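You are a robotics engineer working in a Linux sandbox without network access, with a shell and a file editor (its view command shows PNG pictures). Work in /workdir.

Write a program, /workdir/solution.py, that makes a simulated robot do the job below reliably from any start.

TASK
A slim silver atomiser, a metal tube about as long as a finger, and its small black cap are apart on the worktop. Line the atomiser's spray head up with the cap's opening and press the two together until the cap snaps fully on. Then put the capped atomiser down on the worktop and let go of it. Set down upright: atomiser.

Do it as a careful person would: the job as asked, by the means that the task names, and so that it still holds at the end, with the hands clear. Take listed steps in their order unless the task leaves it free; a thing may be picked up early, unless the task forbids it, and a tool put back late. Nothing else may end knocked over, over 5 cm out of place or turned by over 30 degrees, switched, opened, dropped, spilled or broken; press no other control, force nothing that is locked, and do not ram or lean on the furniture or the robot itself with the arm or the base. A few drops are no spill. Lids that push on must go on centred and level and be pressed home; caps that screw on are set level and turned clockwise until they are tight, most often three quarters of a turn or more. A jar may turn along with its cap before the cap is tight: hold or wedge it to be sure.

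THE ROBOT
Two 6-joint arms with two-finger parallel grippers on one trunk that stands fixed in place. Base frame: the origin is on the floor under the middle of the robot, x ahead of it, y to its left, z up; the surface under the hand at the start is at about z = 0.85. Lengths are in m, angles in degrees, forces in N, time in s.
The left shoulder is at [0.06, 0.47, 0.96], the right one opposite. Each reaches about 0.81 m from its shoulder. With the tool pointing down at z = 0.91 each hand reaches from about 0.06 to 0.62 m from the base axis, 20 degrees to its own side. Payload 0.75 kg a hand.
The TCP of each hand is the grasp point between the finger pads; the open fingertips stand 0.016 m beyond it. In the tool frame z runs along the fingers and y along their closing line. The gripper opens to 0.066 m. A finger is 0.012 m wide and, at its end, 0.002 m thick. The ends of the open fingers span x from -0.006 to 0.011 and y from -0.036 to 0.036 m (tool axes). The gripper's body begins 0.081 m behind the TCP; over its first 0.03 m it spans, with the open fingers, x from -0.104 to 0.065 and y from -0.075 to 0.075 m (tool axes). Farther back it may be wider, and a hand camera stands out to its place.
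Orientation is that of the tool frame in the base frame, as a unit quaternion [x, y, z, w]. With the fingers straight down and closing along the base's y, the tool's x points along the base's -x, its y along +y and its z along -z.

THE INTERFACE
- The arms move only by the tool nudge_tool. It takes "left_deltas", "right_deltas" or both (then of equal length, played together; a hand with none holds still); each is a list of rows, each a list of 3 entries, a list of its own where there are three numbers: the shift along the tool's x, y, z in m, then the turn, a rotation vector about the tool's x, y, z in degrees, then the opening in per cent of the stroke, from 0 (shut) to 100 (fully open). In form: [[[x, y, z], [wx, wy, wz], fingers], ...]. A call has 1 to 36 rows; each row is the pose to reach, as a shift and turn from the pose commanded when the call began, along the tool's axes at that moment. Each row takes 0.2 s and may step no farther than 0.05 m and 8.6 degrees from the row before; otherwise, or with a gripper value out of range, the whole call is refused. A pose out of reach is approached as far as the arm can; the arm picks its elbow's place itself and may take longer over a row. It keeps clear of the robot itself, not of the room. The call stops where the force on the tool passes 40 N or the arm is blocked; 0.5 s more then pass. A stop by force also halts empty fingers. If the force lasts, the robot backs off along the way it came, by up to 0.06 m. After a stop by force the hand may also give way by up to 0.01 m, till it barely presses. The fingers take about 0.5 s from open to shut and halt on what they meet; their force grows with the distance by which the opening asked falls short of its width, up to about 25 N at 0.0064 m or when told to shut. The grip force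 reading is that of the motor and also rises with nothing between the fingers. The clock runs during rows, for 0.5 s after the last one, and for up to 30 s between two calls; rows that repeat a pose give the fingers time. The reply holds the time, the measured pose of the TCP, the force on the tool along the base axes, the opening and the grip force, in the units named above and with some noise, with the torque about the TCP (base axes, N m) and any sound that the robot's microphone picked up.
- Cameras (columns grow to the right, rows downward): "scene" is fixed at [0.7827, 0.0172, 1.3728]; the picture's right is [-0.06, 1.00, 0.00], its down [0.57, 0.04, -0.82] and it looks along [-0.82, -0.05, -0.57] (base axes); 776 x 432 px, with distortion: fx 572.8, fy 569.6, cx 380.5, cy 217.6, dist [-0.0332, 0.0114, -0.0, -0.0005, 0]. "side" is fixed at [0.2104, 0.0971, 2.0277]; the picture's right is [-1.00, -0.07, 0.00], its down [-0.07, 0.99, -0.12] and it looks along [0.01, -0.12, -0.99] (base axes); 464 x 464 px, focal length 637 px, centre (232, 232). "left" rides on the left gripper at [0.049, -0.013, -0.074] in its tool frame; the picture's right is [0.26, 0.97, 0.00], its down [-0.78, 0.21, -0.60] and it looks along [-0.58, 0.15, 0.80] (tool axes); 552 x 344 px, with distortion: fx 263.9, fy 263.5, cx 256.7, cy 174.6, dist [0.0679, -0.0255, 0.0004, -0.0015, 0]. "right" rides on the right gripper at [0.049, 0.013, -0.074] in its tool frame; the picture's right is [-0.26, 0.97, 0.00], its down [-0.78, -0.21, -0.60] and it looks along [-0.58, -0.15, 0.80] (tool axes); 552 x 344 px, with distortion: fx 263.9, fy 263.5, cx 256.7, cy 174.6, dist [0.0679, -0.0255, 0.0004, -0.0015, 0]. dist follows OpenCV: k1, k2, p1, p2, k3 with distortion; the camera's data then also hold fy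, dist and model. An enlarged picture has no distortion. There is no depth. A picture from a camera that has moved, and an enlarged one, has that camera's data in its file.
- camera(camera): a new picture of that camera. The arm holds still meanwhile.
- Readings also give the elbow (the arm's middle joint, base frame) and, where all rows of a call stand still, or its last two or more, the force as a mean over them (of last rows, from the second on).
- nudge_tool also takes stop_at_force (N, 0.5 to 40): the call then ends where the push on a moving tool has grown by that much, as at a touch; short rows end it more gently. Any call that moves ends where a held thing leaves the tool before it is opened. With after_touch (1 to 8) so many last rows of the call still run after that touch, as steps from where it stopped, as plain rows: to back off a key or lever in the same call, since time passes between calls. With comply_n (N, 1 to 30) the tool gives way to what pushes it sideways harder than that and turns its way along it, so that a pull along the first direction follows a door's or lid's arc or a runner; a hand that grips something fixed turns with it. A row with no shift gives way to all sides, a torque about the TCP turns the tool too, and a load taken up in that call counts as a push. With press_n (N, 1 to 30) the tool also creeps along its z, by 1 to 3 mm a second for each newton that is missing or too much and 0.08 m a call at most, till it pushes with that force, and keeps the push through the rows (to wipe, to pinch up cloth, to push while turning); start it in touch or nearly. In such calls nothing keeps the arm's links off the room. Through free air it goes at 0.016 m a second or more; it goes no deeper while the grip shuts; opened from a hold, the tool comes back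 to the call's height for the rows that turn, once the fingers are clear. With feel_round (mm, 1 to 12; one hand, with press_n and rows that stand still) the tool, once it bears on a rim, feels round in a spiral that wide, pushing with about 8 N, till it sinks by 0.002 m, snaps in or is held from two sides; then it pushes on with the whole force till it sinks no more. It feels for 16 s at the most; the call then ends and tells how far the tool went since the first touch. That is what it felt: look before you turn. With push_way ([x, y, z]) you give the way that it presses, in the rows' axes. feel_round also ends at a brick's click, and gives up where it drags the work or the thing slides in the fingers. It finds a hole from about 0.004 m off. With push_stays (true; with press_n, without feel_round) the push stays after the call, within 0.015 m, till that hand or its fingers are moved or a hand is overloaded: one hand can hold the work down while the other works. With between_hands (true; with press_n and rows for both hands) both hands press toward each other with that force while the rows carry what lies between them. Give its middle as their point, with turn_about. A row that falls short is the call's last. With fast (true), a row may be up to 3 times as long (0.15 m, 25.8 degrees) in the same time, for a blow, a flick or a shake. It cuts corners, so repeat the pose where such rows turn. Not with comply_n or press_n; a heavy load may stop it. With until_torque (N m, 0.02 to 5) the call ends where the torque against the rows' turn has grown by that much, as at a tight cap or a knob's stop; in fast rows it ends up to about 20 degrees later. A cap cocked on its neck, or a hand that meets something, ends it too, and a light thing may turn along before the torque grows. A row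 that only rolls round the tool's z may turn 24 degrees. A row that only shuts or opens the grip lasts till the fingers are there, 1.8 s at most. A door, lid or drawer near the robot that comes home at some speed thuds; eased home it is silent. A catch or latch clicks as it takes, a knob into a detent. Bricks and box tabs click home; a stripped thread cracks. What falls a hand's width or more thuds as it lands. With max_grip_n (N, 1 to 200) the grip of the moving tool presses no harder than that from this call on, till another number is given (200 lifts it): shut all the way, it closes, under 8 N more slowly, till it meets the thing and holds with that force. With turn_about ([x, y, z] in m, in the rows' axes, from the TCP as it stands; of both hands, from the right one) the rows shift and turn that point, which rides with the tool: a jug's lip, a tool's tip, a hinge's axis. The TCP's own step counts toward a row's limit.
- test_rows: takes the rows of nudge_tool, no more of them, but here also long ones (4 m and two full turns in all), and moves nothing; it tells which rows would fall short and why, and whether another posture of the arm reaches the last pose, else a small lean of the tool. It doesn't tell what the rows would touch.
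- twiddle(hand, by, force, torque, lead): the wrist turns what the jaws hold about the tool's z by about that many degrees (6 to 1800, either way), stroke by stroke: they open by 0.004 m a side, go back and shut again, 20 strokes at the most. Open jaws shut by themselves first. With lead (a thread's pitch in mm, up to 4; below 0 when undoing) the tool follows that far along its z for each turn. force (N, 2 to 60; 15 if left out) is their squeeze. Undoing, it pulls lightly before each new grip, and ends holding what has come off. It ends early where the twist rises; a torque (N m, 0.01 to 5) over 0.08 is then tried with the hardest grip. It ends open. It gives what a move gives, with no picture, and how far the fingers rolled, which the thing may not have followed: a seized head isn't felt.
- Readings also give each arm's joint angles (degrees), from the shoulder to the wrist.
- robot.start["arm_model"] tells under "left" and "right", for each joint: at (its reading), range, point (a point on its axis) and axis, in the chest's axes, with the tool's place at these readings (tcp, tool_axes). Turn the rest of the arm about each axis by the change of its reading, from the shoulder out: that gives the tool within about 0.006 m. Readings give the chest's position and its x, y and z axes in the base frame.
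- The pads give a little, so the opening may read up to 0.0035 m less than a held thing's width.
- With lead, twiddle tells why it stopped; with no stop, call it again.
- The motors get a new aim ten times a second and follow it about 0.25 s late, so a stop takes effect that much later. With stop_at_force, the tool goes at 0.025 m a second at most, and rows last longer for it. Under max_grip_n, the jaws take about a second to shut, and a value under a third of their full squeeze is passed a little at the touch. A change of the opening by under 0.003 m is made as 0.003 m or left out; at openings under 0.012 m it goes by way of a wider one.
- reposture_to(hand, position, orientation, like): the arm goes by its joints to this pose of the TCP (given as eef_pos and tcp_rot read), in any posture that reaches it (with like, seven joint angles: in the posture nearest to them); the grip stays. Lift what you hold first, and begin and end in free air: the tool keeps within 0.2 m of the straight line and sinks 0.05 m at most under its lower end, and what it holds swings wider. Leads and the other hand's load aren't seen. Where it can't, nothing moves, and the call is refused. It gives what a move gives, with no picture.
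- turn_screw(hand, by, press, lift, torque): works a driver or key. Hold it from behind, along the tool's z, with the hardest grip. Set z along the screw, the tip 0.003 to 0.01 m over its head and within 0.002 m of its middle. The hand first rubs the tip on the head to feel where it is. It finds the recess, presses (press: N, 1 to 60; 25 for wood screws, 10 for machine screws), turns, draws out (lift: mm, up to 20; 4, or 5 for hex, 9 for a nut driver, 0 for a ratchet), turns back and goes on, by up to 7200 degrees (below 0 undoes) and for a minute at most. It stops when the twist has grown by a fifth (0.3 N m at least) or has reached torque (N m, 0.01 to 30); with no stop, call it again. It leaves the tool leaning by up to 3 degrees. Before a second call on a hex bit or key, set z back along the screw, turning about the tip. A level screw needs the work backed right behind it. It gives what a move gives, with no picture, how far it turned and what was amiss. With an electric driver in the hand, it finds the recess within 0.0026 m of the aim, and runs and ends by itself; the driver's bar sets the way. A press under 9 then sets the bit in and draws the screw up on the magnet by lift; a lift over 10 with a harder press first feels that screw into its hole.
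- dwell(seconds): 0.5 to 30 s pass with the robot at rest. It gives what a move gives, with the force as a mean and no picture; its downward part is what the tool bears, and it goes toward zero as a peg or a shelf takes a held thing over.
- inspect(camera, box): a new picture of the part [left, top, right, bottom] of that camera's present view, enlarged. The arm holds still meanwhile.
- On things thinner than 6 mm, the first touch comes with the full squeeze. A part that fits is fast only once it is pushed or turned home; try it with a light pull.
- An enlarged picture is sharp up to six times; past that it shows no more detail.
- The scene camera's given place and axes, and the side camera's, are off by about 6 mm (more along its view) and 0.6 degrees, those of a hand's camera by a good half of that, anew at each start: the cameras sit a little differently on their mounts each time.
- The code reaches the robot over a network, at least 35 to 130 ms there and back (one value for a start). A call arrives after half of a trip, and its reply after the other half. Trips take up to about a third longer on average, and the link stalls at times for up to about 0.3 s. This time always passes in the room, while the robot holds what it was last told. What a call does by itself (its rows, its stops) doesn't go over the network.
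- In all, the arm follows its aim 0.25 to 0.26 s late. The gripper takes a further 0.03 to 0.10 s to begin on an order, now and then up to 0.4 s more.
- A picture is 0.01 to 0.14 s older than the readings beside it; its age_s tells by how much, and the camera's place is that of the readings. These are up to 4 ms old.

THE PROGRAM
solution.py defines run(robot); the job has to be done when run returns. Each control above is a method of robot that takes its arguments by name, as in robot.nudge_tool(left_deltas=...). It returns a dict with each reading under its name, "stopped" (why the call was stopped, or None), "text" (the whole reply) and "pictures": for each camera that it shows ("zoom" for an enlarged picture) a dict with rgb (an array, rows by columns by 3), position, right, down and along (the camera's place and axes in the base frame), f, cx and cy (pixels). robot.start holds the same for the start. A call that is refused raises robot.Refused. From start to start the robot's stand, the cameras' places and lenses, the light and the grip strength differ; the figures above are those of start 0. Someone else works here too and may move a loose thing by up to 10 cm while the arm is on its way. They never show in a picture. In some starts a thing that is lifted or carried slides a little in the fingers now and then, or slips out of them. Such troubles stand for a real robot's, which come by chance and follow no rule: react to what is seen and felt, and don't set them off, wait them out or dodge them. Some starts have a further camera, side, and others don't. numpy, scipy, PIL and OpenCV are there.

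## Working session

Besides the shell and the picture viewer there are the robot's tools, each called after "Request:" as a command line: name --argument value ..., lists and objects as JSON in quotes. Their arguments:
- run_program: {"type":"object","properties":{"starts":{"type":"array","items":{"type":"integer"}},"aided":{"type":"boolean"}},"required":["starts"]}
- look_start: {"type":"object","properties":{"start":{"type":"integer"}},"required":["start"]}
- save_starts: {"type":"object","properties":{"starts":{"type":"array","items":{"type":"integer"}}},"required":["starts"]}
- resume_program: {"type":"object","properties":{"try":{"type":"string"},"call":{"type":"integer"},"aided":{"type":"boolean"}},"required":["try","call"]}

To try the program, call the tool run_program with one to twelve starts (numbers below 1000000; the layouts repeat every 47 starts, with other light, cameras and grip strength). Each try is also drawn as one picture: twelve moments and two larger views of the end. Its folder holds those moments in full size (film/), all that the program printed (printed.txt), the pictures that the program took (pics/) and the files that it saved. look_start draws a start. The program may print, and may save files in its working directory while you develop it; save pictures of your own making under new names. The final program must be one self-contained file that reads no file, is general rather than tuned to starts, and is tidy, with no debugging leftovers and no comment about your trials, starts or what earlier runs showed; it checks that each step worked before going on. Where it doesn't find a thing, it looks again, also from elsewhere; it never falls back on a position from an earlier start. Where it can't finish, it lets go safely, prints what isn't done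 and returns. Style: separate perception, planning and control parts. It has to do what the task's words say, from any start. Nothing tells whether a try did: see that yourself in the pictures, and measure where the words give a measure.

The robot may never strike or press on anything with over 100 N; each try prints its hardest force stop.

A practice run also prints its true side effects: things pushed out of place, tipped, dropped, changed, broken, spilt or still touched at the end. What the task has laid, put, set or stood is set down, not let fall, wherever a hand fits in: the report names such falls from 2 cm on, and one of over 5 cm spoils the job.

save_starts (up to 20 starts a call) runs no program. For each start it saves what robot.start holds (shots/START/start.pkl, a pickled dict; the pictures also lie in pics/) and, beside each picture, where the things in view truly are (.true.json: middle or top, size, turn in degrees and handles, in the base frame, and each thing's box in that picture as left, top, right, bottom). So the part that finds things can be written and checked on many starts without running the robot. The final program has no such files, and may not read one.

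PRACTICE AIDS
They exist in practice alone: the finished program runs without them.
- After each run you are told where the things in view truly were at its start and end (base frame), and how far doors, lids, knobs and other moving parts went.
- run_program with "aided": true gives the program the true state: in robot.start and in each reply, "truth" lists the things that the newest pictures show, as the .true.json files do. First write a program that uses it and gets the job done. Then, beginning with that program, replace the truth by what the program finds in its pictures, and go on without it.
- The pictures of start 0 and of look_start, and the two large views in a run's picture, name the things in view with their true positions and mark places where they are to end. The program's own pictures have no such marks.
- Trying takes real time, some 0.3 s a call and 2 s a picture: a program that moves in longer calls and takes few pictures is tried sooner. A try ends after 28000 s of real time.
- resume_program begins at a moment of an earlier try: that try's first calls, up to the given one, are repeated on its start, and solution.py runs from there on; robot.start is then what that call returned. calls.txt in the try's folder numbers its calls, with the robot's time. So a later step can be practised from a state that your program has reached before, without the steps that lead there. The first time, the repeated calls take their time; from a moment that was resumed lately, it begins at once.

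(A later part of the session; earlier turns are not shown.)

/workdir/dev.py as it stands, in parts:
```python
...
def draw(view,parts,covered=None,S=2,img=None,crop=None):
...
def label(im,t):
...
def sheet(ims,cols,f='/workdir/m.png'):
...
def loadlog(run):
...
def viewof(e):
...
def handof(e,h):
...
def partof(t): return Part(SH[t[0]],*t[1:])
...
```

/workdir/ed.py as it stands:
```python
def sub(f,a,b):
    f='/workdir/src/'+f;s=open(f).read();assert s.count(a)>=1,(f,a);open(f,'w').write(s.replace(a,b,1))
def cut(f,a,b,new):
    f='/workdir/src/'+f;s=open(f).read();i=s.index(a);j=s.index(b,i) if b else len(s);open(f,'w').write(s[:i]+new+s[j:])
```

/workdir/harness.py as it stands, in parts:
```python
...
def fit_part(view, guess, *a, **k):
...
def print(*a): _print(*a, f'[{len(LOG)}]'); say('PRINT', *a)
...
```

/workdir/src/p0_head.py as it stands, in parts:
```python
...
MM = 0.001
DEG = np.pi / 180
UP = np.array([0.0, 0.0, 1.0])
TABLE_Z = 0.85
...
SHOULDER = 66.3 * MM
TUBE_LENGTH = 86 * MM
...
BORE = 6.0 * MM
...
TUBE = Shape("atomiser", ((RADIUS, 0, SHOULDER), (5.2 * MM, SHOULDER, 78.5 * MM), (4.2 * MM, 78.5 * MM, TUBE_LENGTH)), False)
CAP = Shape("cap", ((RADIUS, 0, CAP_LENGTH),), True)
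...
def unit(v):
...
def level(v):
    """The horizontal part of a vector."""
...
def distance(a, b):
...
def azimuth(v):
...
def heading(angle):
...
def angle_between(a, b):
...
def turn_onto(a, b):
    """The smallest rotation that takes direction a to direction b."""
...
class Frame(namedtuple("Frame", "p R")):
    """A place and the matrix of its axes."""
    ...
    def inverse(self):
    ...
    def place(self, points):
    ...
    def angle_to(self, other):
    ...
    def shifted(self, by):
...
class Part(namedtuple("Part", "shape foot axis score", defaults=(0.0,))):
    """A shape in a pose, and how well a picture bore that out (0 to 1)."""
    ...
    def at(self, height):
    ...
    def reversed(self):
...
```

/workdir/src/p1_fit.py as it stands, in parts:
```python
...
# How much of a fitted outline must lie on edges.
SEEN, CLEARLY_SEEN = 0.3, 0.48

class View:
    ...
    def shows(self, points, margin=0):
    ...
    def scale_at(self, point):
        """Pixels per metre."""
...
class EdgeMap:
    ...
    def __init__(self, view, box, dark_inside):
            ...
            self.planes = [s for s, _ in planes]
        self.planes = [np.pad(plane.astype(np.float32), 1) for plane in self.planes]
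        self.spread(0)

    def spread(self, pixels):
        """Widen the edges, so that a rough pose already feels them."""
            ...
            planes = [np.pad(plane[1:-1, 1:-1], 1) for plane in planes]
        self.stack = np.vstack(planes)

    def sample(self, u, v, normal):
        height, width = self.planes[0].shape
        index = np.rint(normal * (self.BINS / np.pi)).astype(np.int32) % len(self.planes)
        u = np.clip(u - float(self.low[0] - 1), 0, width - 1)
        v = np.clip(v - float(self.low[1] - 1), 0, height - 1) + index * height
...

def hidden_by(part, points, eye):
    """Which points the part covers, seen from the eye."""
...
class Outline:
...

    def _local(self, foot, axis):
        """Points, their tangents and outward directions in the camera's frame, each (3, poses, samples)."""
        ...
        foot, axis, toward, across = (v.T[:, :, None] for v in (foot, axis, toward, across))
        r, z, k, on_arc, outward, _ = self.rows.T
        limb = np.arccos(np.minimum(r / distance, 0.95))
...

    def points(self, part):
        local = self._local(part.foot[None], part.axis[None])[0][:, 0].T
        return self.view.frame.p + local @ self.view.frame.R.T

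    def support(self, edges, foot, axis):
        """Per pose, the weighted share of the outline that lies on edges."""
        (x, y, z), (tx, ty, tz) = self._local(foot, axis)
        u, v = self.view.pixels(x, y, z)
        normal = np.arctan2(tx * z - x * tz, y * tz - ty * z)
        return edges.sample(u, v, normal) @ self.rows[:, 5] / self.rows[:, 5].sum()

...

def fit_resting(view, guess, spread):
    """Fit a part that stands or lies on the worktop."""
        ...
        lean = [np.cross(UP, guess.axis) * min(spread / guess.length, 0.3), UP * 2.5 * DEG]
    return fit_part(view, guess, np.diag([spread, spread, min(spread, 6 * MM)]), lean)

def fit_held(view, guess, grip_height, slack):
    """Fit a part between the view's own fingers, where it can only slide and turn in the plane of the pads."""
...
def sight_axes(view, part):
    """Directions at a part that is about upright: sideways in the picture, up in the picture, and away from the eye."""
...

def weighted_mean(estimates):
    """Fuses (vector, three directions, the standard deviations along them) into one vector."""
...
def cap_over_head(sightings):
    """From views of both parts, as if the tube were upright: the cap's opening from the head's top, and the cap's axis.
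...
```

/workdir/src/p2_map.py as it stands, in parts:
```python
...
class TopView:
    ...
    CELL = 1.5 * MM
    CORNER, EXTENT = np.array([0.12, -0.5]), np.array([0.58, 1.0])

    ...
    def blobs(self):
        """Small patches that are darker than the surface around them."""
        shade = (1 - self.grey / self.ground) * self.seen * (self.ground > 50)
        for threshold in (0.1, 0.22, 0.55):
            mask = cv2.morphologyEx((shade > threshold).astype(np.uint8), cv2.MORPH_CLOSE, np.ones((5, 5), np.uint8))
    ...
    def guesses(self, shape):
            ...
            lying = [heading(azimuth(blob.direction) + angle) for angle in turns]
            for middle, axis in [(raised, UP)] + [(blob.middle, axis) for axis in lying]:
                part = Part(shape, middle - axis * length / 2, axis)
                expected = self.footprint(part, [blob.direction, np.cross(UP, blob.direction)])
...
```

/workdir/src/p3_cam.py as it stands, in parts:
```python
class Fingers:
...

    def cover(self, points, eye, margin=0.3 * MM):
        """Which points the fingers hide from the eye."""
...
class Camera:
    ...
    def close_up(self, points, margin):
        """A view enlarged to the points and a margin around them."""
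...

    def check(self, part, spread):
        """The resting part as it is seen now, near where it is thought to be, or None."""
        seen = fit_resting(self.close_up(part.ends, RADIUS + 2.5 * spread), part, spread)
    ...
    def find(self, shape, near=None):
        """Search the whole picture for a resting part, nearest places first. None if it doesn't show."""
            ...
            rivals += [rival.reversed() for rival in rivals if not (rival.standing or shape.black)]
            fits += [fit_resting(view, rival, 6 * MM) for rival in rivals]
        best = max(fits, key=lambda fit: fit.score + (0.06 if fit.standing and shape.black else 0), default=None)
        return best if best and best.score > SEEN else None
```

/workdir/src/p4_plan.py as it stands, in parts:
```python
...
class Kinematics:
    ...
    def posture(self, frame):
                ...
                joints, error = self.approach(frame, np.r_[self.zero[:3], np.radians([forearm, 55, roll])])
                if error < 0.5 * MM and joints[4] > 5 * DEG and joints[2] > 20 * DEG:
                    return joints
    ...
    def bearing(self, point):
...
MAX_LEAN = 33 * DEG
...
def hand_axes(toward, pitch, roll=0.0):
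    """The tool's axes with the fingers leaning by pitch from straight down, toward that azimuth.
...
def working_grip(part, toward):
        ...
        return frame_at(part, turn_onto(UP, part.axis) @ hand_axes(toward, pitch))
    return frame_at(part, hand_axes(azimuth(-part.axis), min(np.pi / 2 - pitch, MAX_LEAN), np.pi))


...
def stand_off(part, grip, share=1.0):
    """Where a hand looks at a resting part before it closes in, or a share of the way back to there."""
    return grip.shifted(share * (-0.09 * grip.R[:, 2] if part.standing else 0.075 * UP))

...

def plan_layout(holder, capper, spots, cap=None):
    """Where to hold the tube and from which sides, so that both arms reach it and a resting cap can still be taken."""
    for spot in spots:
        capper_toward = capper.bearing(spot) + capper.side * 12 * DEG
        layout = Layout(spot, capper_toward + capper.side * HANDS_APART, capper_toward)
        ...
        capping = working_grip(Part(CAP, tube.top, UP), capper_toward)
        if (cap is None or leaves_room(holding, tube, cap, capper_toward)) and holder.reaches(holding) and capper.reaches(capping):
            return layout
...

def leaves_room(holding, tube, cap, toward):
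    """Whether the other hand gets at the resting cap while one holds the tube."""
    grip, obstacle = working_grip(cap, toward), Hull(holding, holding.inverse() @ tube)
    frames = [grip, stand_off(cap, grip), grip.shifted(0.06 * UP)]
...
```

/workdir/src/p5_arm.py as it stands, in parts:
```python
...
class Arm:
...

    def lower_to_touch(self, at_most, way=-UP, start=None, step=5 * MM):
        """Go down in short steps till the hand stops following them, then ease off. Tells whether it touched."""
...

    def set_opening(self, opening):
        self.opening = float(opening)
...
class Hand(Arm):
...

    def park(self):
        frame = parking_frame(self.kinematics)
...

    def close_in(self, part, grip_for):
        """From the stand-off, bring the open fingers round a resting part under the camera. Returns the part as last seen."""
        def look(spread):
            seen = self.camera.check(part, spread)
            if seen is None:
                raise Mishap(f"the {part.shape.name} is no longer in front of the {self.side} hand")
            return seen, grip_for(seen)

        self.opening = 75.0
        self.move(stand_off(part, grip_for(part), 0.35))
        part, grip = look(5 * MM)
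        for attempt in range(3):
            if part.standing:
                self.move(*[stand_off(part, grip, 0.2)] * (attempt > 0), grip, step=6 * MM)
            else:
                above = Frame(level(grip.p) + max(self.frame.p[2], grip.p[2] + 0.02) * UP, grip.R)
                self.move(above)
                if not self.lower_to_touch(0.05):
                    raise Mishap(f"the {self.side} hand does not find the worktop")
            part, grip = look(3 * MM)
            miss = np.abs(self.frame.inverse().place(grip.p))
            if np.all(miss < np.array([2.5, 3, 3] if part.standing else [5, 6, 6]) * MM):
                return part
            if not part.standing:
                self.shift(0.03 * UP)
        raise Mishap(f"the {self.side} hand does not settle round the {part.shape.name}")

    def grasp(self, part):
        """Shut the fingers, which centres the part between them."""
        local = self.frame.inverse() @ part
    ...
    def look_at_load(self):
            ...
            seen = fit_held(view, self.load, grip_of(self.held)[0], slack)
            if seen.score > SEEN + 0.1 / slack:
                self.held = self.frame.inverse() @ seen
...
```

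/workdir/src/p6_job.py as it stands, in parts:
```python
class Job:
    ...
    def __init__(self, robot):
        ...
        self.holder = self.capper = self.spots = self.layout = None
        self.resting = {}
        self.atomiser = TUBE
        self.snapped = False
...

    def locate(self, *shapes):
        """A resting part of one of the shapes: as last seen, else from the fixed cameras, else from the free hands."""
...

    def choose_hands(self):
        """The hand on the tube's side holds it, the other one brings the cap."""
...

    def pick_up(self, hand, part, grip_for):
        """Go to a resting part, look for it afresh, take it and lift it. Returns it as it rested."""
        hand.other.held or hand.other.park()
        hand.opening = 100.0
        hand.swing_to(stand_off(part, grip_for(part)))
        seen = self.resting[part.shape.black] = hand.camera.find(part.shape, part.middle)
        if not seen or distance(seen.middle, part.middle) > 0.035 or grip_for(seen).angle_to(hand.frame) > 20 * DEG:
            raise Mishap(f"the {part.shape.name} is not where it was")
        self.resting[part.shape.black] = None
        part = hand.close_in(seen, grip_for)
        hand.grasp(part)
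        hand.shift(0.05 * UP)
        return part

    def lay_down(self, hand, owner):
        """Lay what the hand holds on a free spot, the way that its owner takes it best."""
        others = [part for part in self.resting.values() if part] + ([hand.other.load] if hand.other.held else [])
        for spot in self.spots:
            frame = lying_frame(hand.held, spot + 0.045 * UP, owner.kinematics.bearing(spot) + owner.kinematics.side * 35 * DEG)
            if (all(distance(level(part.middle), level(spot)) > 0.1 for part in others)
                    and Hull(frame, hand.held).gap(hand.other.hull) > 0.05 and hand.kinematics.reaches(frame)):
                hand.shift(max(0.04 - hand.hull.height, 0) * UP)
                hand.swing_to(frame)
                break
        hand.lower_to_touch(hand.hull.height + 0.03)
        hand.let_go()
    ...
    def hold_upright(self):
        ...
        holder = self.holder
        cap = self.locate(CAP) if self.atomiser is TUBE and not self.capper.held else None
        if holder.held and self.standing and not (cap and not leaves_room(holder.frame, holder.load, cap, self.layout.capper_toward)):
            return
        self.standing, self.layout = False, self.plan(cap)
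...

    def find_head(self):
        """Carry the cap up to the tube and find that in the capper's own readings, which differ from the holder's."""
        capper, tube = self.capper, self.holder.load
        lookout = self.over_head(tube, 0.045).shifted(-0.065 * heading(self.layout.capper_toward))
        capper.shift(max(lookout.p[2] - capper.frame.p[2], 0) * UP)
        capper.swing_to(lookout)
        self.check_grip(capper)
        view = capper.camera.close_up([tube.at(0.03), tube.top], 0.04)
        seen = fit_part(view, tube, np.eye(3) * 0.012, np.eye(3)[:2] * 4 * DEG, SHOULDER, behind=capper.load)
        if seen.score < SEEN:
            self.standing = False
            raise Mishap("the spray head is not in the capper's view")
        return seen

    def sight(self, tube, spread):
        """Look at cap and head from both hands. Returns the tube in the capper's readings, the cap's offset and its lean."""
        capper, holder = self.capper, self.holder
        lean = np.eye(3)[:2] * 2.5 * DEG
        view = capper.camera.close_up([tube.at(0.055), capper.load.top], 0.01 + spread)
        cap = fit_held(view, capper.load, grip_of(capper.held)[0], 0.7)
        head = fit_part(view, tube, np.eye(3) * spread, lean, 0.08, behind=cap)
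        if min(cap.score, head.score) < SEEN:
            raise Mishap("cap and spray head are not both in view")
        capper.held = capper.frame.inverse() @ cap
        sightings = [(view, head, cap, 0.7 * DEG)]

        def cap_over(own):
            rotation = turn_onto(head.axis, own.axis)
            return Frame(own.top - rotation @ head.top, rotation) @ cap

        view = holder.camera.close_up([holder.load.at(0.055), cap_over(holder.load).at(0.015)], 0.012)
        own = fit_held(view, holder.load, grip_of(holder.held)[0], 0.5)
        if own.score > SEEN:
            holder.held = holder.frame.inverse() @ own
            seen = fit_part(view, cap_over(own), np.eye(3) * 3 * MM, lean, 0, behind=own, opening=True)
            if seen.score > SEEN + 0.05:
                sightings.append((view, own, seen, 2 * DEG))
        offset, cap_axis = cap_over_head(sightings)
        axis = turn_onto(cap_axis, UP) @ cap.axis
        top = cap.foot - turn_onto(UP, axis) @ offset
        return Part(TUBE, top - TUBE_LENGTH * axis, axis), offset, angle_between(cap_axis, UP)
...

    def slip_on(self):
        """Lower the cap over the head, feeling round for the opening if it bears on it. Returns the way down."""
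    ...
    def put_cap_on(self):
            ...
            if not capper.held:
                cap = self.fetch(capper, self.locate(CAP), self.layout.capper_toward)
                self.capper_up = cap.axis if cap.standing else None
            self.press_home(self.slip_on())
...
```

```bash
cd /workdir; cat > f6.py <<'E'
from vw import *
L=loadlog('018_start3');ims=[]
for i in (26,35):
    e=L[i];v=vview(e);f=partof(e['fits'][0]['fit']);ray=unit(f.middle-v.frame.p)
    for d in (0,8,16,24):
        g=f._replace(foot=f.foot-ray*d*MM+f.axis*d*0.15*MM)
        p=fit_part(v,g,np.vstack([np.linalg.svd(ray[None])[2][1:]*3*MM,ray*1*MM]),[np.cross(UP,g.axis)*0.03,UP*0.05]);print(i,d,round(p.score,3),np.round(p.middle*1000,1),p.axis)
        ims.append(label(draw(v,[p],crop=390),f'{d} {p.score:.2f}'))
sheet(ims,4)
E
python f6.py
```

```text
26 0 0.538 [331.9 -87.4 841.8] [-0.3013  0.951  -0.0691]
26 8 0.441 [331.3 -87.2 847.7] [-0.3096  0.9509 -0.0009]
26 16 0.338 [332.4 -90.4 856.4] [-0.2939  0.9536 -0.066 ]
26 24 0.425 [331.8 -90.3 864.5] [-0.3028  0.9531  0.0023]
35 0 0.458 [333.9 -82.9 850.9] [-0.2809  0.9572 -0.0694]
35 8 0.445 [334.3 -86.3 856.3] [-0.2814  0.9521 -0.1197]
35 16 0.57 [335.6 -92.1 862. ] [-0.2924  0.9558  0.0314]
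35 24 0.417 [335.8 -94.6 868.1] [-0.2753  0.9501 -0.1469]
```

View /workdir/m.png

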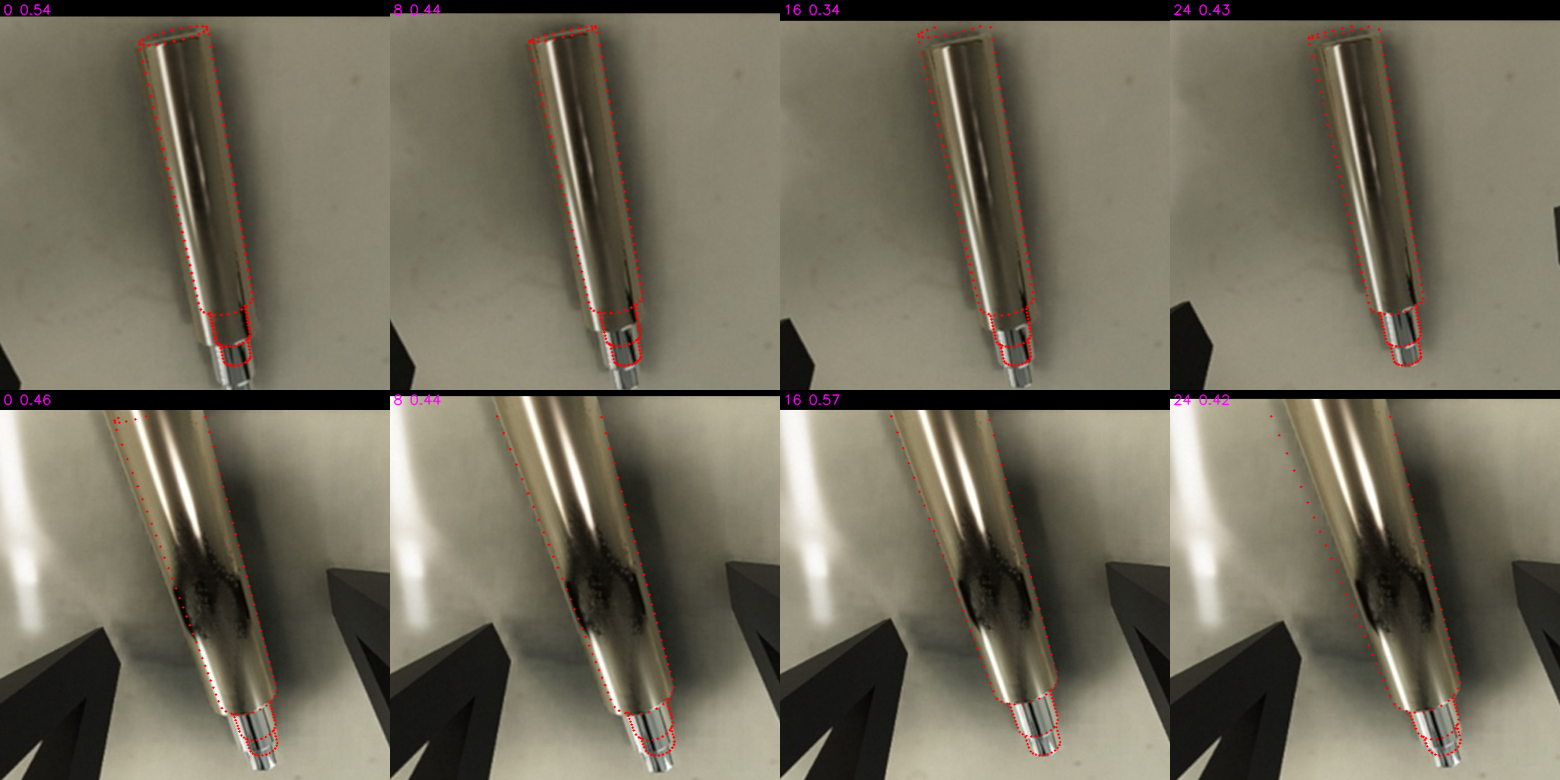

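```bash
cd /workdir; python - <<'E'
from ed import *
f='p1_fit.py'
sub(f,'''        self.planes = [np.pad(plane.astype(np.float32), 1) for plane in self.planes]
''','''        self.planes = [np.pad(plane.astype(np.float32), 1) for plane in self.planes]
        any_edge = np.max([s for s, _ in planes], axis=0).astype(np.float32)
        self.clutter = np.pad(cv2.GaussianBlur(cv2.dilate(any_edge ** 2, None), (0, 0), 1), 1)
''')
sub(f,'self.stack = np.vstack(planes)','self.stack = np.vstack(planes + [self.clutter])')
sub(f,'''    def sample(self, u, v, normal):
''','''    def sample(self, u, v, normal, any_direction=False):
''')
sub(f,'''        u = np.clip(u - float''','''        index = np.where(any_direction, len(self.planes), index)
        u = np.clip(u - float''')
cut(f,'def hidden_by','    def _local','''def hidden_by(part, points, eye, margin=-0.15 * MM):
    """Which points the part, grown by the margin, covers from the eye."""
    along = np.r_[np.arange(0.4, 12, 0.6), np.arange(12, 90, 2.0)] * MM
    probes = points[:, None] + unit(eye - points)[:, None] * along[:, None] - part.foot
    height = probes @ part.axis
    radius = np.linalg.norm(probes - height[..., None] * part.axis, axis=-1)
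    inside = [(radius < r + margin) & (height > z0 - margin) & (height < z1 + margin) for r, z0, z1 in part.shape.sections]
    return np.any(inside, axis=(0, 2))


class Outline:
    """Sample points on the visible edges of a part, tied to the side that faces the camera.

    behind is a part that may hide this one, opening adds the edge of the cap's bore, and alone adds
    a band round the part where edges count against it.
    """

    def __init__(self, view, part, behind=None, opening=False, alone=False):
        self.view, eye = view, view.frame.p
        self.rows = self._edge_rows(part, (eye - part.foot) @ part.axis, opening)
        points = self.points(part)
        keep = self._in_sight(points, 0.3 * MM) & ~hidden_by(part, points, eye)
        if behind:
            keep &= ~hidden_by(behind, points, eye)
        self.share = self.rows[keep, 5].sum() / self.rows[:, 5].sum()
        self.rows = self.rows[keep]
        self.total = self.rows[:, 5].sum()
        if alone:
            self.rows = np.vstack([self.rows, self._band_rows(part)])

    def _in_sight(self, points, margin):
        view = self.view
        return view.shows(points, 3) & ~(view.fingers.cover(points, view.frame.p, margin) if view.fingers else np.False_)

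    @staticmethod
    def _edge_rows(part, eye_height, opening):
        """Rows of radius, height, way round (-1 to 1 on the near side, up to 3 on the far), on an arc, outward, weight."""
        sections, rows = part.shape.sections, []
        for i, (r, z0, z1) in enumerate(sections):
            count = int(np.clip((z1 - z0) / (1.1 * MM), 6, 28))
            weight = 2.4 * np.sqrt((z1 - z0) / MM) / count
            for z in z0 + (np.arange(count) + 0.5) / count * (z1 - z0):
                rows += [(r, z, side, 0, side, weight) for side in (-1, 1)]
            for z, outward, neighbour in ((z0, -1, i - 1), (z1, 1, i + 1)):
                beyond = sections[neighbour][0] if 0 <= neighbour < len(sections) else 0
                if beyond > r or (beyond == r and outward < 0):
                    continue
                face_seen = (eye_height - z) * outward > 0 and beyond < r
                for k in np.linspace(-0.85, 0.85, 11):
                    if face_seen:
                        rows.append((r, z, 2 + k, 1, outward, 0.6))
                    if not (face_seen and part.shape.black):
                        rows.append((r, z, k, 1, outward, 0.3 if face_seen else 0.6))
                    elif outward < 0 and opening:
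                        rows += [(BORE, z, k, 1, 1, 0.5), (BORE, z, 2 + k, 1, -1, 0.5)]
        return np.array(rows, np.float32)

    def _band_rows(self, part):
        eye, inner = self.view.frame.p, max(0.7 * MM, 3.5 / self.view.scale_at(part.middle))
        rows = np.array([(r, z, side, 0, side, -1 if 0 < z < min(SHOULDER, part.length) else -2.5)
                         for r in np.arange(0.9, 14, 1.5) * MM for side in (-1, 1)
                         for z in np.arange(-0.021, part.length + 0.021, 2.5 * MM) + r / 3], np.float32)
        points = self.points(part, rows)
        beyond = points + 0.03 * unit(points - eye)
        rows = rows[self._in_sight(points, 2 * MM) & hidden_by(part, beyond, eye, inner + 3.5 * MM) & ~hidden_by(part, beyond, eye, inner)]
        rows[:, 5] *= 1.5 * self.total / max(-rows[:, 5].sum(), 1)
        return rows

''')
sub(f,'def _local(self, foot, axis):','def _local(self, foot, axis, rows):')
sub(f,'r, z, k, on_arc, outward, _ = self.rows.T','r, z, k, on_arc, outward, _ = rows.T')
sub(f,'''    def points(self, part):
        local = self._local(part.foot[None], part.axis[None])[0][:, 0].T
        return self.view.frame.p + local @ self.view.frame.R.T
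''','''    def points(self, part, rows=None):
        local = self._local(part.foot[None], part.axis[None], self.rows if rows is None else rows)[0]
        return self.view.frame.place(local[:, 0].T)
''')
sub(f,'= self._local(foot, axis)\n','= self._local(foot, axis, self.rows)\n')
sub(f,'return edges.sample(u, v, normal) @ self.rows[:, 5] / self.rows[:, 5].sum()','return edges.sample(u, v, normal, self.rows[:, 5] < 0) @ self.rows[:, 5] / self.total')
sub(f,'def fit_resting(view, guess, spread):','def fit_resting(view, guess, spread, alone):')
sub(f,'np.diag([spread, spread, min(spread, 6 * MM)]), lean)','np.diag([spread, spread, spread if view.fingers else 3 * MM]), lean, alone=alone)')
sub('p3_cam.py','def cover(self, points, eye, margin=0.3 * MM):','def cover(self, points, eye, margin):')
sub('p3_cam.py','part, spread)\n        return seen','part, spread, not part.standing)\n        return seen')
sub('p3_cam.py','fit_resting(view, rival, 6 * MM)','fit_resting(view, rival, 7 * MM, True)')
E
cat > f7.py <<'E'
from vw import *
from multiprocessing import Pool
def job(a):
    run,i=a;L=loadlog(run);e=L[i];out=[]
    if 'fits' in e:
        v=vview(e);G=[partof(f['guess']) for f in e['fits']];T={t['name']:t for t in e['truth']}
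        c=T.get('atomiser cap' if G[0].shape.black else 'atomiser');true=c is not None and distance(G[0].middle,np.array(c['centre']))<0.035 and G[0].standing==(c['tilt']<45) or (G[0].shape.black and c and distance(G[0].middle,np.array(c['centre']))<0.035)
    else:
        v=viewof(e);v.fingers=handof(e,e['cam']);g=partof(e['note']['tube']);G=[g,g.reversed()];true=True
    t=time.time();F=[fit_resting(v,g,7*MM,True) for g in G];dt=(time.time()-t)/len(G);b=max(F,key=lambda f:f.score)
    return run[4:],i,e['cam'],bool(true),[round(f.score,2) for f in F],np.round((b.middle-G[0].middle)*1000).astype(int),round(dt,2),label(draw(v,[b],crop=195),f'{run[9:]}:{i} {b.score:.2f}')
if __name__=='__main__':
    J=[]
    for run in ('018_start3','018_start5'):
        L=loadlog(run);J+=[(run,i) for i,e in enumerate(L) if e['fits'] and e['tag'].endswith('find') and i<(120 if run[-1]=='3' else 400)]
    for run in ['016_start2']+['017_start%d'%s for s in (3,4,6,7,8,13,20)]:
        L=loadlog(run);J+=[(run,i) for i,e in enumerate(L) if e.get('file') and (e['tag']=='tube_near' or e['tag']=='tube_hover' and e['control']=='inspect')]
    with Pool(2) as P: R=P.map(job,J)
    for r in R: print(*r[:-1])
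    sheet([r[-1] for r in R],8)
E
python f7.py
```

```text
start3 1 scene True [0.41, 0.09] [-5 -5 -3] 1.38
start3 3 scene True [0.33, 0.68, 0.34, 0.33] [0 0 1] 0.89
start3 8 right True [0.37, 0.22] [ 1  1 -5] 0.79
start3 13 scene False [0.33, 0.19] [ 8  4 -1] 0.75
start3 14 scene False [0.03, 0.04] [-11   0   0] 1.13
start3 16 side False [0.18] [0 3 0] 1.28
start3 17 side False [0.1] [ 6  5 -1] 1.15
start3 18 side False [0.02, 0.07] [-11   1   1] 1.1
start3 19 side False [0.23] [ 3 -4  4] 1.05
start3 23 scene True [0.53, 0.16] [-8 -4 -6] 1.3
start3 26 right True [0.28, 0.23] [1 0 5] 0.94
start3 63 scene False [0.3, 0.17] [ 7  2 -2] 0.79
start3 64 scene False [0.03, 0.05] [-11   0   0] 1.09
start3 69 scene True [0.53, 0.09] [-8 -5 -6] 0.98
start3 73 right True [0.29, 0.23] [0 1 5] 0.73
start3 110 scene False [0.03, 0.04] [-11   0   0] 1.18
start3 111 scene False [0.32, 0.18] [ 8  2 -1] 0.78
start3 115 left False [0.07, 0.12] [-5  4  7] 0.91
start3 117 scene True [0.53, 0.11] [-8 -4 -6] 0.99
start5 1 scene True [0.54, 0.1] [ 0  7 -4] 1.07
start5 3 scene True [0.74, 0.59, 0.58, 0.59] [ 5  4 -8] 0.62
start5 8 right True [0.38, 0.2] [ 0  0 -9] 0.7
start5 37 scene True [0.74, 0.59, 0.58, 0.6] [ 5  4 -7] 0.58
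start5 40 left True [0.68, 0.29] [-7 10  4] 0.66
start2 4 right True [0.44, 0.12] [2 2 3] 0.73
start2 6 right True [0.44, 0.15] [1 2 2] 0.72
start3 4 right True [0.34, 0.36] [-7 -6 11] 0.31
start3 6 right True [0.49, 0.17] [  2 -10  -1] 0.66
start4 4 right True [0.43, 0.14] [ 1 -3 -3] 0.7
start4 6 right True [0.41, 0.16] [ 2 -3 -4] 0.75
start6 4 right True [0.42, 0.2] [-2  0 -3] 0.75
start6 6 right True [0.41, 0.25] [-2  0 -2] 0.8
start7 4 right True [0.45, 0.1] [-3  1 -1] 0.82
start7 6 right True [0.46, 0.25] [-2  1 -1] 0.86
start8 4 right True [0.46, 0.11] [2 5 2] 0.75
start8 6 right True [0.46, 0.21] [1 5 1] 0.83
start13 4 right True [0.43, 0.17] [-1  2 -2] 0.81
start13 6 right True [0.31, 0.2] [0 1 1] 0.85
start20 4 right True [0.42, 0.12] [-6  9 -1] 0.8
start20 6 right True [0.38, 0.16] [-6  7 -1] 0.71
```

View /workdir/m.png

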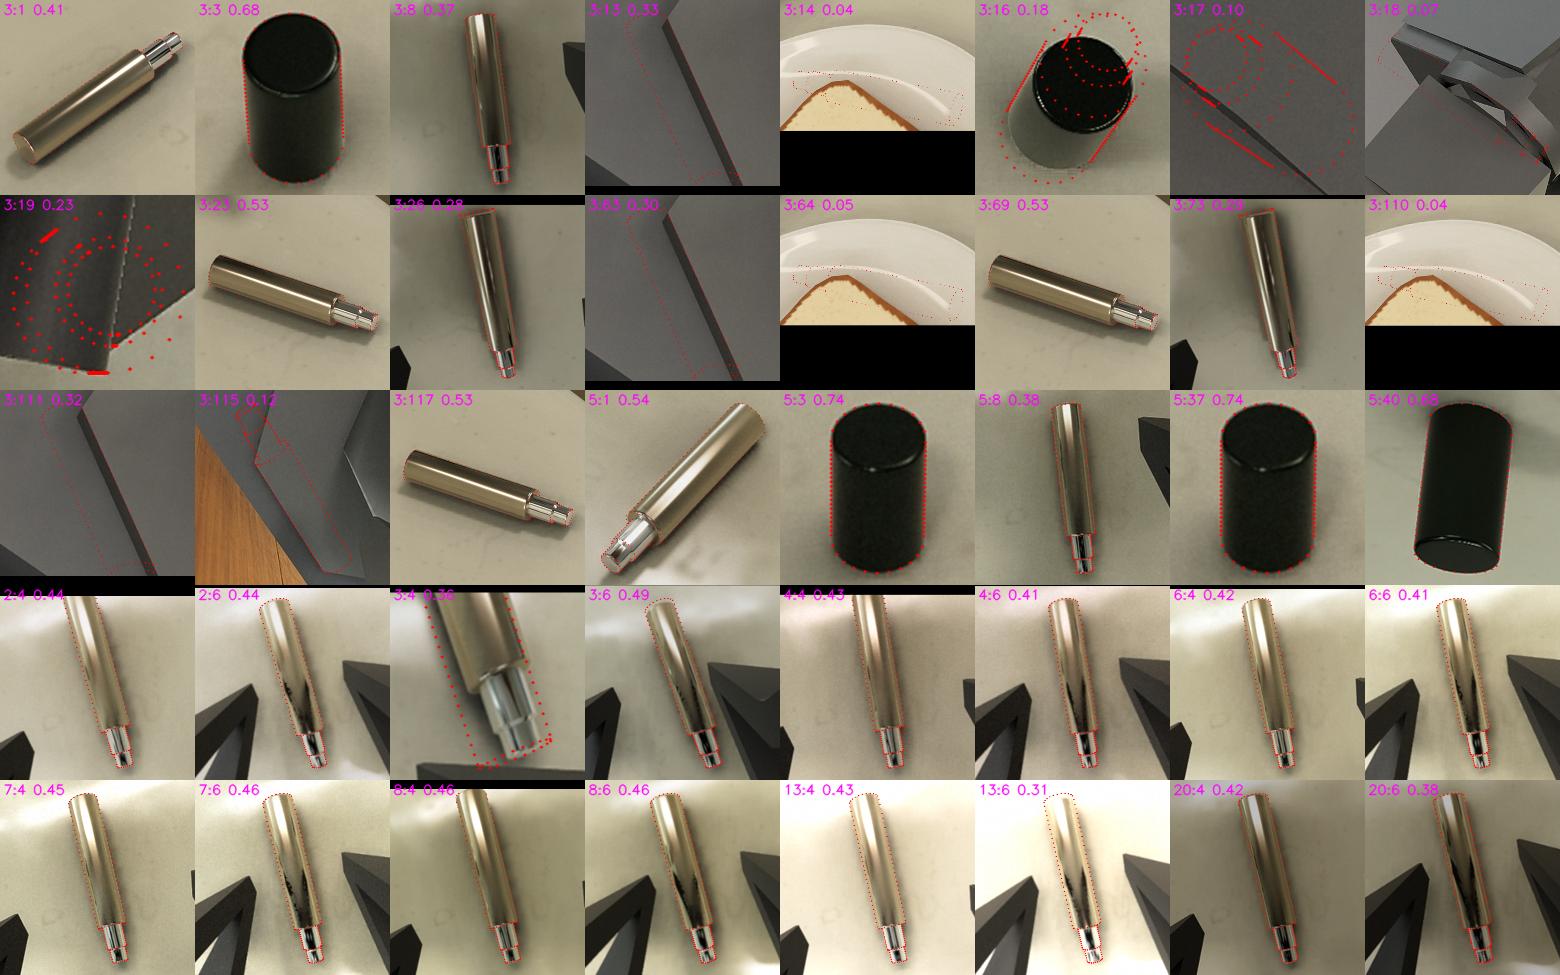

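```bash
cd /workdir; python - <<'E'
from ed import *
f='p1_fit.py'
sub(f,'''        self.clutter = np.pad(cv2.GaussianBlur(cv2.dilate(any_edge ** 2, None), (0, 0), 1), 1)
''','''        clutter = cv2.GaussianBlur(cv2.dilate(any_edge ** 2, None), (0, 0), 1)
        self.clutter = np.pad(np.maximum(clutter - np.percentile(clutter, 60), 0), 1)
''')
sub(f,'weight = 2.4 * np.sqrt((z1 - z0) / MM) / count','weight = WS * ((z1 - z0) / (12 * MM)) ** WE / count')
sub(f,'SEEN, CLEARLY','import os;WS,WE=eval(os.environ.get("W","8.3,0.5"))\nSEEN, CLEARLY')
s=open('f7.py').read().replace("for r in R: print(*r[:-1])","""T=[r for r in R if r[3] and len(r[4])==2 and r[:2] not in (('start3',4),('start5',40))];print('true',np.sort([r[4][0] for r in T])[[0,1,2,3,10]],'margin',np.sort([round(r[4][0]-r[4][1],2) for r in T])[[0,1,2,3,10]],'false',np.sort([max(r[4]) for r in R if not r[3]])[-5:])""")
open('f7.py','w').write(s)
E
for w in 8.3,0.5 6,0.35 4.5,0.35 4,0.2; do W=$w python f7.py; done
```

```text
true [0.27 0.3  0.31 0.39 0.44] margin [0.05 0.05 0.06 0.15 0.24] false [0.2  0.23 0.32 0.32 0.34]
true [0.27 0.27 0.3  0.39 0.44] margin [0.04 0.08 0.11 0.19 0.27] false [0.17 0.23 0.28 0.29 0.3 ]
true [0.26 0.28 0.29 0.38 0.43] margin [0.06 0.11 0.13 0.2  0.28] false [0.15 0.19 0.25 0.27 0.29]
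true [0.26 0.28 0.29 0.36 0.43] margin [0.07 0.11 0.15 0.22 0.27] false [0.13 0.15 0.22 0.24 0.26]
```

```bash
cd /workdir; python - <<'E'
from ed import *
f='p1_fit.py'
sub(f,'weight = WS * ((z1 - z0) / (12 * MM)) ** WE / count','weight = (8 if part.shape.black else 4.5) * ((z1 - z0) / (12 * MM)) ** 0.35 / count')
sub(f,'import os;WS,WE=eval(os.environ.get("W","8.3,0.5"))\n','')
sub(f,'SEEN, CLEARLY_SEEN = 0.3, 0.48','SEEN, CLEARLY_SEEN = 0.25, 0.37')
sub(f,'''    return fit_part(view, guess, np.diag([spread, spread, spread if view.fingers else 3 * MM]), lean, alone=alone)
''','''    part = fit_part(view, guess, np.diag([spread, spread, spread if view.fingers else 3 * MM]), lean, alone=alone)
    return part._replace(score=part.score * min(Outline(view, part).share / 0.6, 1))
''')
sub(f,'''def weighted_mean(''','''def fit_upright(view, guess, spread, pivot, **outline_options):
    """Fit a part that the other hand holds about upright. Its depth is the least certain."""
    shift = sight_axes(view, guess) * [[spread], [spread], [1.5 * spread]]
    return fit_part(view, guess, shift, np.eye(3)[:2] * 3 * DEG, pivot, **outline_options)


def weighted_mean(''')
f='p2_map.py'
sub(f,'''        shade = (1 - self.grey / self.ground) * self.seen * (self.ground > 50)
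''','''        if not self.seen.any():
            return
        on_worktop = self.seen & (self.ground > 0.55 * np.percentile(self.ground[self.seen], 92))
        shade = (1 - self.grey / self.ground) * on_worktop
''')
sub(f,'np.array([0.12, -0.5]), np.array([0.58, 1.0])','np.array([0.16, -0.5]), np.array([0.52, 1.0])')
sub(f,'''            for middle, axis in [(raised, UP)] + [(blob.middle, axis) for axis in lying]:
''','''            end_on = angle_between(eye - blob.middle, UP) < 25 * DEG and not shape.black
            for middle, axis in [(raised, UP)] * (not end_on) + [(blob.middle, axis) for axis in lying]:
''')
f='p4_plan.py'
sub(f,'''    return frame_at(part, hand_axes(azimuth(-part.axis), min(np.pi / 2 - pitch, MAX_LEAN), np.pi))
''','''    axes = hand_axes(azimuth(-part.axis), min(np.pi / 2 - pitch, MAX_LEAN), np.pi)
    return frame_at(part, turn_onto(level(part.axis), part.axis) @ axes)
''')
sub(f,'else 0.075 * UP))','else 0.085 * UP + 0.01 * grip.R[:, 0]))')
sub(f,'capper_toward = capper.bearing(spot) + capper.side * 12 * DEG','capper_toward = side_approach(capper, spot)')
sub(f,'leaves_room(holding, tube, cap, capper_toward))','leaves_room(holding, tube, capper, cap))')
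sub(f,'def leaves_room(holding, tube, cap, toward):','def leaves_room(holding, tube, capper, cap):')
sub(f,'working_grip(cap, toward), Hull','working_grip(cap, side_approach(capper, cap.middle)), Hull')
sub(f,'''def plan_layout(''','''def side_approach(kinematics, point):
    """An azimuth for flat fingers at this point that leaves the wrist well bent."""
    return kinematics.bearing(point) + kinematics.side * 24 * DEG


def plan_layout(''')
sub(f,'joints[4] > 5 * DEG','joints[4] > 10 * DEG')
f='p5_arm.py'
cut(f,'    def lower_to_touch','    def set_opening','''    def lower_to_touch(self, at_most, way=-UP, start=None, step=4.5 * MM):
        """Go down in short steps till the hand lags or the force grows, then ease off. Tells whether it touched."""
        start, stalled, friction = start or self.frame, 0.0, np.inf
        for count in range(1, int(at_most / step) + 3):
            before = self.frame.p
            self.follow(self.line_through([start.shifted(count * step * way)], step / 2), free=False)
            lost, force = step - (self.frame.p - before) @ way, -self.read("ft_force") @ way
            stalled = stalled + lost if lost > step / 2 and count > 1 else 0.0
            touched = stalled > 1.3 * step + MM or stalled > 0 and force > friction + 6
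            if touched:
                break
            if lost < step / 3:
                friction = min(force, friction + 1)
        self.press(np.zeros(3))
        return touched

''')
sub(f,'''    def park(self):''','''    def move(self, *targets, **options):
        super().move(*targets, **options)
        if distance(self.frame.p, targets[-1].p) > 0.02:
            self.swing_to(targets[-1])

    def park(self):''')
cut(f,'    def close_in','    def grasp','''    def close_in(self, part, grip_for):
        """From the stand-off, bring the open fingers round a resting part under the camera. Returns the part as last seen."""
        def look(guess, spread):
            seen = self.camera.check(guess, spread)
            if seen is None:
                raise Mishap(f"the {part.shape.name} is no longer in front of the {self.side} hand")
            return seen, grip_for(seen)

        self.opening = 75.0
        self.move(stand_off(part, grip_for(part), 0.35))
        part, grip = look(part, 6 * MM)
        for attempt in range(3):
            if part.standing:
                self.move(*[stand_off(part, grip, 0.2)] * (attempt > 0), grip, step=6 * MM)
                part, grip = look(part, 3 * MM)
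                if distance(self.frame.p, grip.p) < 3 * MM:
                    return part
            else:
                self.move(Frame(level(grip.p) + max(self.frame.p[2], grip.p[2] + 0.02) * UP, grip.R))
                if not self.lower_to_touch(0.055):
                    raise Mishap(f"the {self.side} hand does not find the worktop")
                part, grip = look(part._replace(foot=part.foot + (self.frame.p - grip.p) * UP), 3 * MM)
                miss = grip.p - self.frame.p
                if abs(miss @ part.axis) < 0.06 * part.length + 1.5 * MM and abs(miss @ grip.R[:, 1]) < 7 * MM:
                    return part
                self.shift(0.03 * UP)
        raise Mishap(f"the {self.side} hand does not settle round the {part.shape.name}")

''')
sub(f,'if seen.score > SEEN + 0.1 / slack:','if seen.score > (CLEARLY_SEEN if slack == 1 else SEEN + 0.05):')
f='p3_cam.py'
sub(f,'(0.06 if fit.standing and shape.black else 0)','(0.06 if fit.standing and shape.black else 0)')
f='p6_job.py'
cut(f,'    def locate','    def choose_hands','''    def sightings(self, shapes):
        """Searches from ever more places: the fixed cameras, these again with the free hands away, those hands' cameras."""
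        def search(cameras):
            return (camera.find(shape) for camera in cameras for shape in shapes)

        free = [hand for hand in self.hands if not hand.held]
        yield from search(self.fixed)
        for hand in free:
            hand.park()
        yield from search(self.fixed)
        for hand in free:
            for frame in lookout_frames(hand.kinematics):
                hand.swing_to(frame)
                yield from search([hand.camera])
            hand.park()

    def locate(self, *shapes):
        """A resting part of one of the shapes: as last seen, else the first clear sighting, else the best faint one."""
        key = shapes[0].black
        if not self.resting.get(key):
            found = []
            for part in filter(None, self.sightings(shapes)):
                doubts = sum(distance(part.middle, place) < 0.03 for place in self.false_leads)
                found.append(part._replace(score=part.score - 0.1 * doubts))
                if found[-1].score > CLEARLY_SEEN + 0.1 * key:
                    break
            if not found:
                raise Mishap(f"the {shapes[0].name} is nowhere to be seen")
            self.resting[key] = max(found, key=lambda part: part.score)
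        return self.resting[key]

''')
sub(f,'        self.resting = {}\n','        self.resting, self.false_leads = {}, []\n')
cut(f,'    def pick_up','    def lay_down','''    def pick_up(self, hand, part, grip_for):
        """Go to a resting part, look for it afresh, take it and lift it. Returns it as it rested."""
        key = part.shape.black
        if not hand.other.held:
            hand.other.park()
        hand.opening = 100.0
        for _ in range(3):
            hand.swing_to(stand_off(part, grip_for(part)))
            before, part = part, hand.camera.find(part.shape, part.middle)
            self.resting[key] = part
            if not part:
                self.false_leads.append(before.middle)
                raise Mishap(f"the {before.shape.name} is not where it was")
            miss, twist = distance(level(part.middle), level(before.middle)), grip_for(part).angle_to(grip_for(before))
            if miss > 0.04 or twist > 25 * DEG:
                raise Mishap(f"the {part.shape.name} has moved")
            if miss < 0.015 and part.score > CLEARLY_SEEN:
                break
        part = hand.close_in(part, grip_for)
        hand.grasp(part)
        self.resting[key] = None
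        hand.shift(0.05 * UP)
        return part

''')
sub(f,'leaves_room(holder.frame, holder.load, cap, self.layout.capper_toward)','leaves_room(holder.frame, holder.load, self.capper.kinematics, cap)')
sub(f,'''                cap = self.fetch(capper, self.locate(CAP), self.layout.capper_toward)
''','''                cap = self.locate(CAP)
                cap = self.fetch(capper, cap, side_approach(capper.kinematics, cap.middle))
''')
sub(f,'self.capper_up = cap.axis if cap.standing else None','self.capper_up = cap.axis if cap.standing else None')
cut(f,'    def find_head','    def slip_on','''    def find_head(self):
        """Carry the cap toward the tube and find that in the capper's own readings, which differ from the holder's."""
        capper, toward = self.capper, self.layout.capper_toward
        tube = Part(TUBE, level(self.holder.load.foot) + TABLE_Z * UP, UP if self.capper_up is None else self.capper_up)
        back, aside = -heading(toward), heading(toward + capper.kinematics.side * np.pi / 2)

        def look(gap, offset, spread):
            frame = self.over_head(tube, gap).shifted(offset)
            capper.shift(max(frame.p[2] - capper.frame.p[2], 0) * UP)
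            capper.swing_to(frame)
            view = capper.camera.close_up([tube.at(0.04), tube.top], 0.01 + 2.5 * spread)
            return fit_upright(view, tube, spread, SHOULDER, behind=capper.load)

        self.check_grip(capper)
        looks = (look(gap, 0.11 * back + side * aside, 0.012) for gap, side in ((0.048, 0.04), (0.03, 0.06), (0.06, -0.04)))
        tube = next((seen for seen in looks if seen.score > SEEN + 0.05), None)
        tube = tube and look(0.024, 0.04 * back, 6 * MM)
        if not tube or tube.score < SEEN:
            self.standing = False
            raise Mishap("the spray head is not in the capper's view")
        return tube

    def sight(self, tube, spread):
        """Look at cap and head from both hands. Returns the tube in the capper's readings, the cap's offset and its lean."""
        capper, holder = self.capper, self.holder
        sightings = []
        view = capper.camera.close_up([tube.at(0.055), capper.load.top], 0.01 + spread)
        cap = fit_held(view, capper.load, grip_of(capper.held)[0], 0.7)
        if cap.score < SEEN:
            self.check_grip(capper)
            raise Mishap("the cap has shifted in the fingers")
        capper.held = capper.frame.inverse() @ cap
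        head = fit_upright(view, tube, spread, 0.08, behind=cap)
        if head.score > SEEN + 0.05:
            tube = head
            sightings.append((view, head, cap, 0.7 * DEG))

        def cap_over(own):
            rotation = turn_onto(tube.axis, own.axis)
            return Frame(own.top - rotation @ tube.top, rotation) @ cap

        view = holder.camera.close_up([holder.load.at(0.05), cap_over(holder.load).at(0.015)], 0.012)
        own = fit_held(view, holder.load, grip_of(holder.held)[0], 0.5)
        if own.score > SEEN:
            holder.held = holder.frame.inverse() @ own
            seen = fit_upright(view, cap_over(own), 3 * MM, 0, behind=own, opening=True)
            if seen.score > SEEN + 0.05:
                sightings.append((view, own, seen, 2 * DEG))
        if not sightings:
            raise Mishap("cap and spray head are not both in view")
        offset, cap_axis = cap_over_head(sightings)
        axis = turn_onto(cap_axis, UP) @ cap.axis
        top = cap.foot - turn_onto(UP, axis) @ offset
        return Part(TUBE, top - TUBE_LENGTH * axis, axis), offset, angle_between(cap_axis, UP)

    def line_up(self):
        """Bring the cap in line just over the head, always coming from above. Returns the tube and the gap left."""
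        tube = self.find_head()
        self.capper.move(self.over_head(tube, 0.028), self.over_head(tube, 0.012), step=5 * MM)
        for attempt in range(6):
            tube, offset, lean = self.sight(tube, 3 * MM if attempt else 4 * MM)
            if attempt == 5 or offset[2] < 7 * MM and np.linalg.norm(offset[:2]) < 0.7 * MM and lean < 3 * DEG:
                break
            from_above = [self.over_head(tube, 0.02)] if offset[2] < 7 * MM else []
            self.capper.move(*from_above, self.over_head(tube, 4 * MM), step=3 * MM)
        return tube, offset[2]

''')
E
./mk.sh
```

```text
1557 solution.py
```

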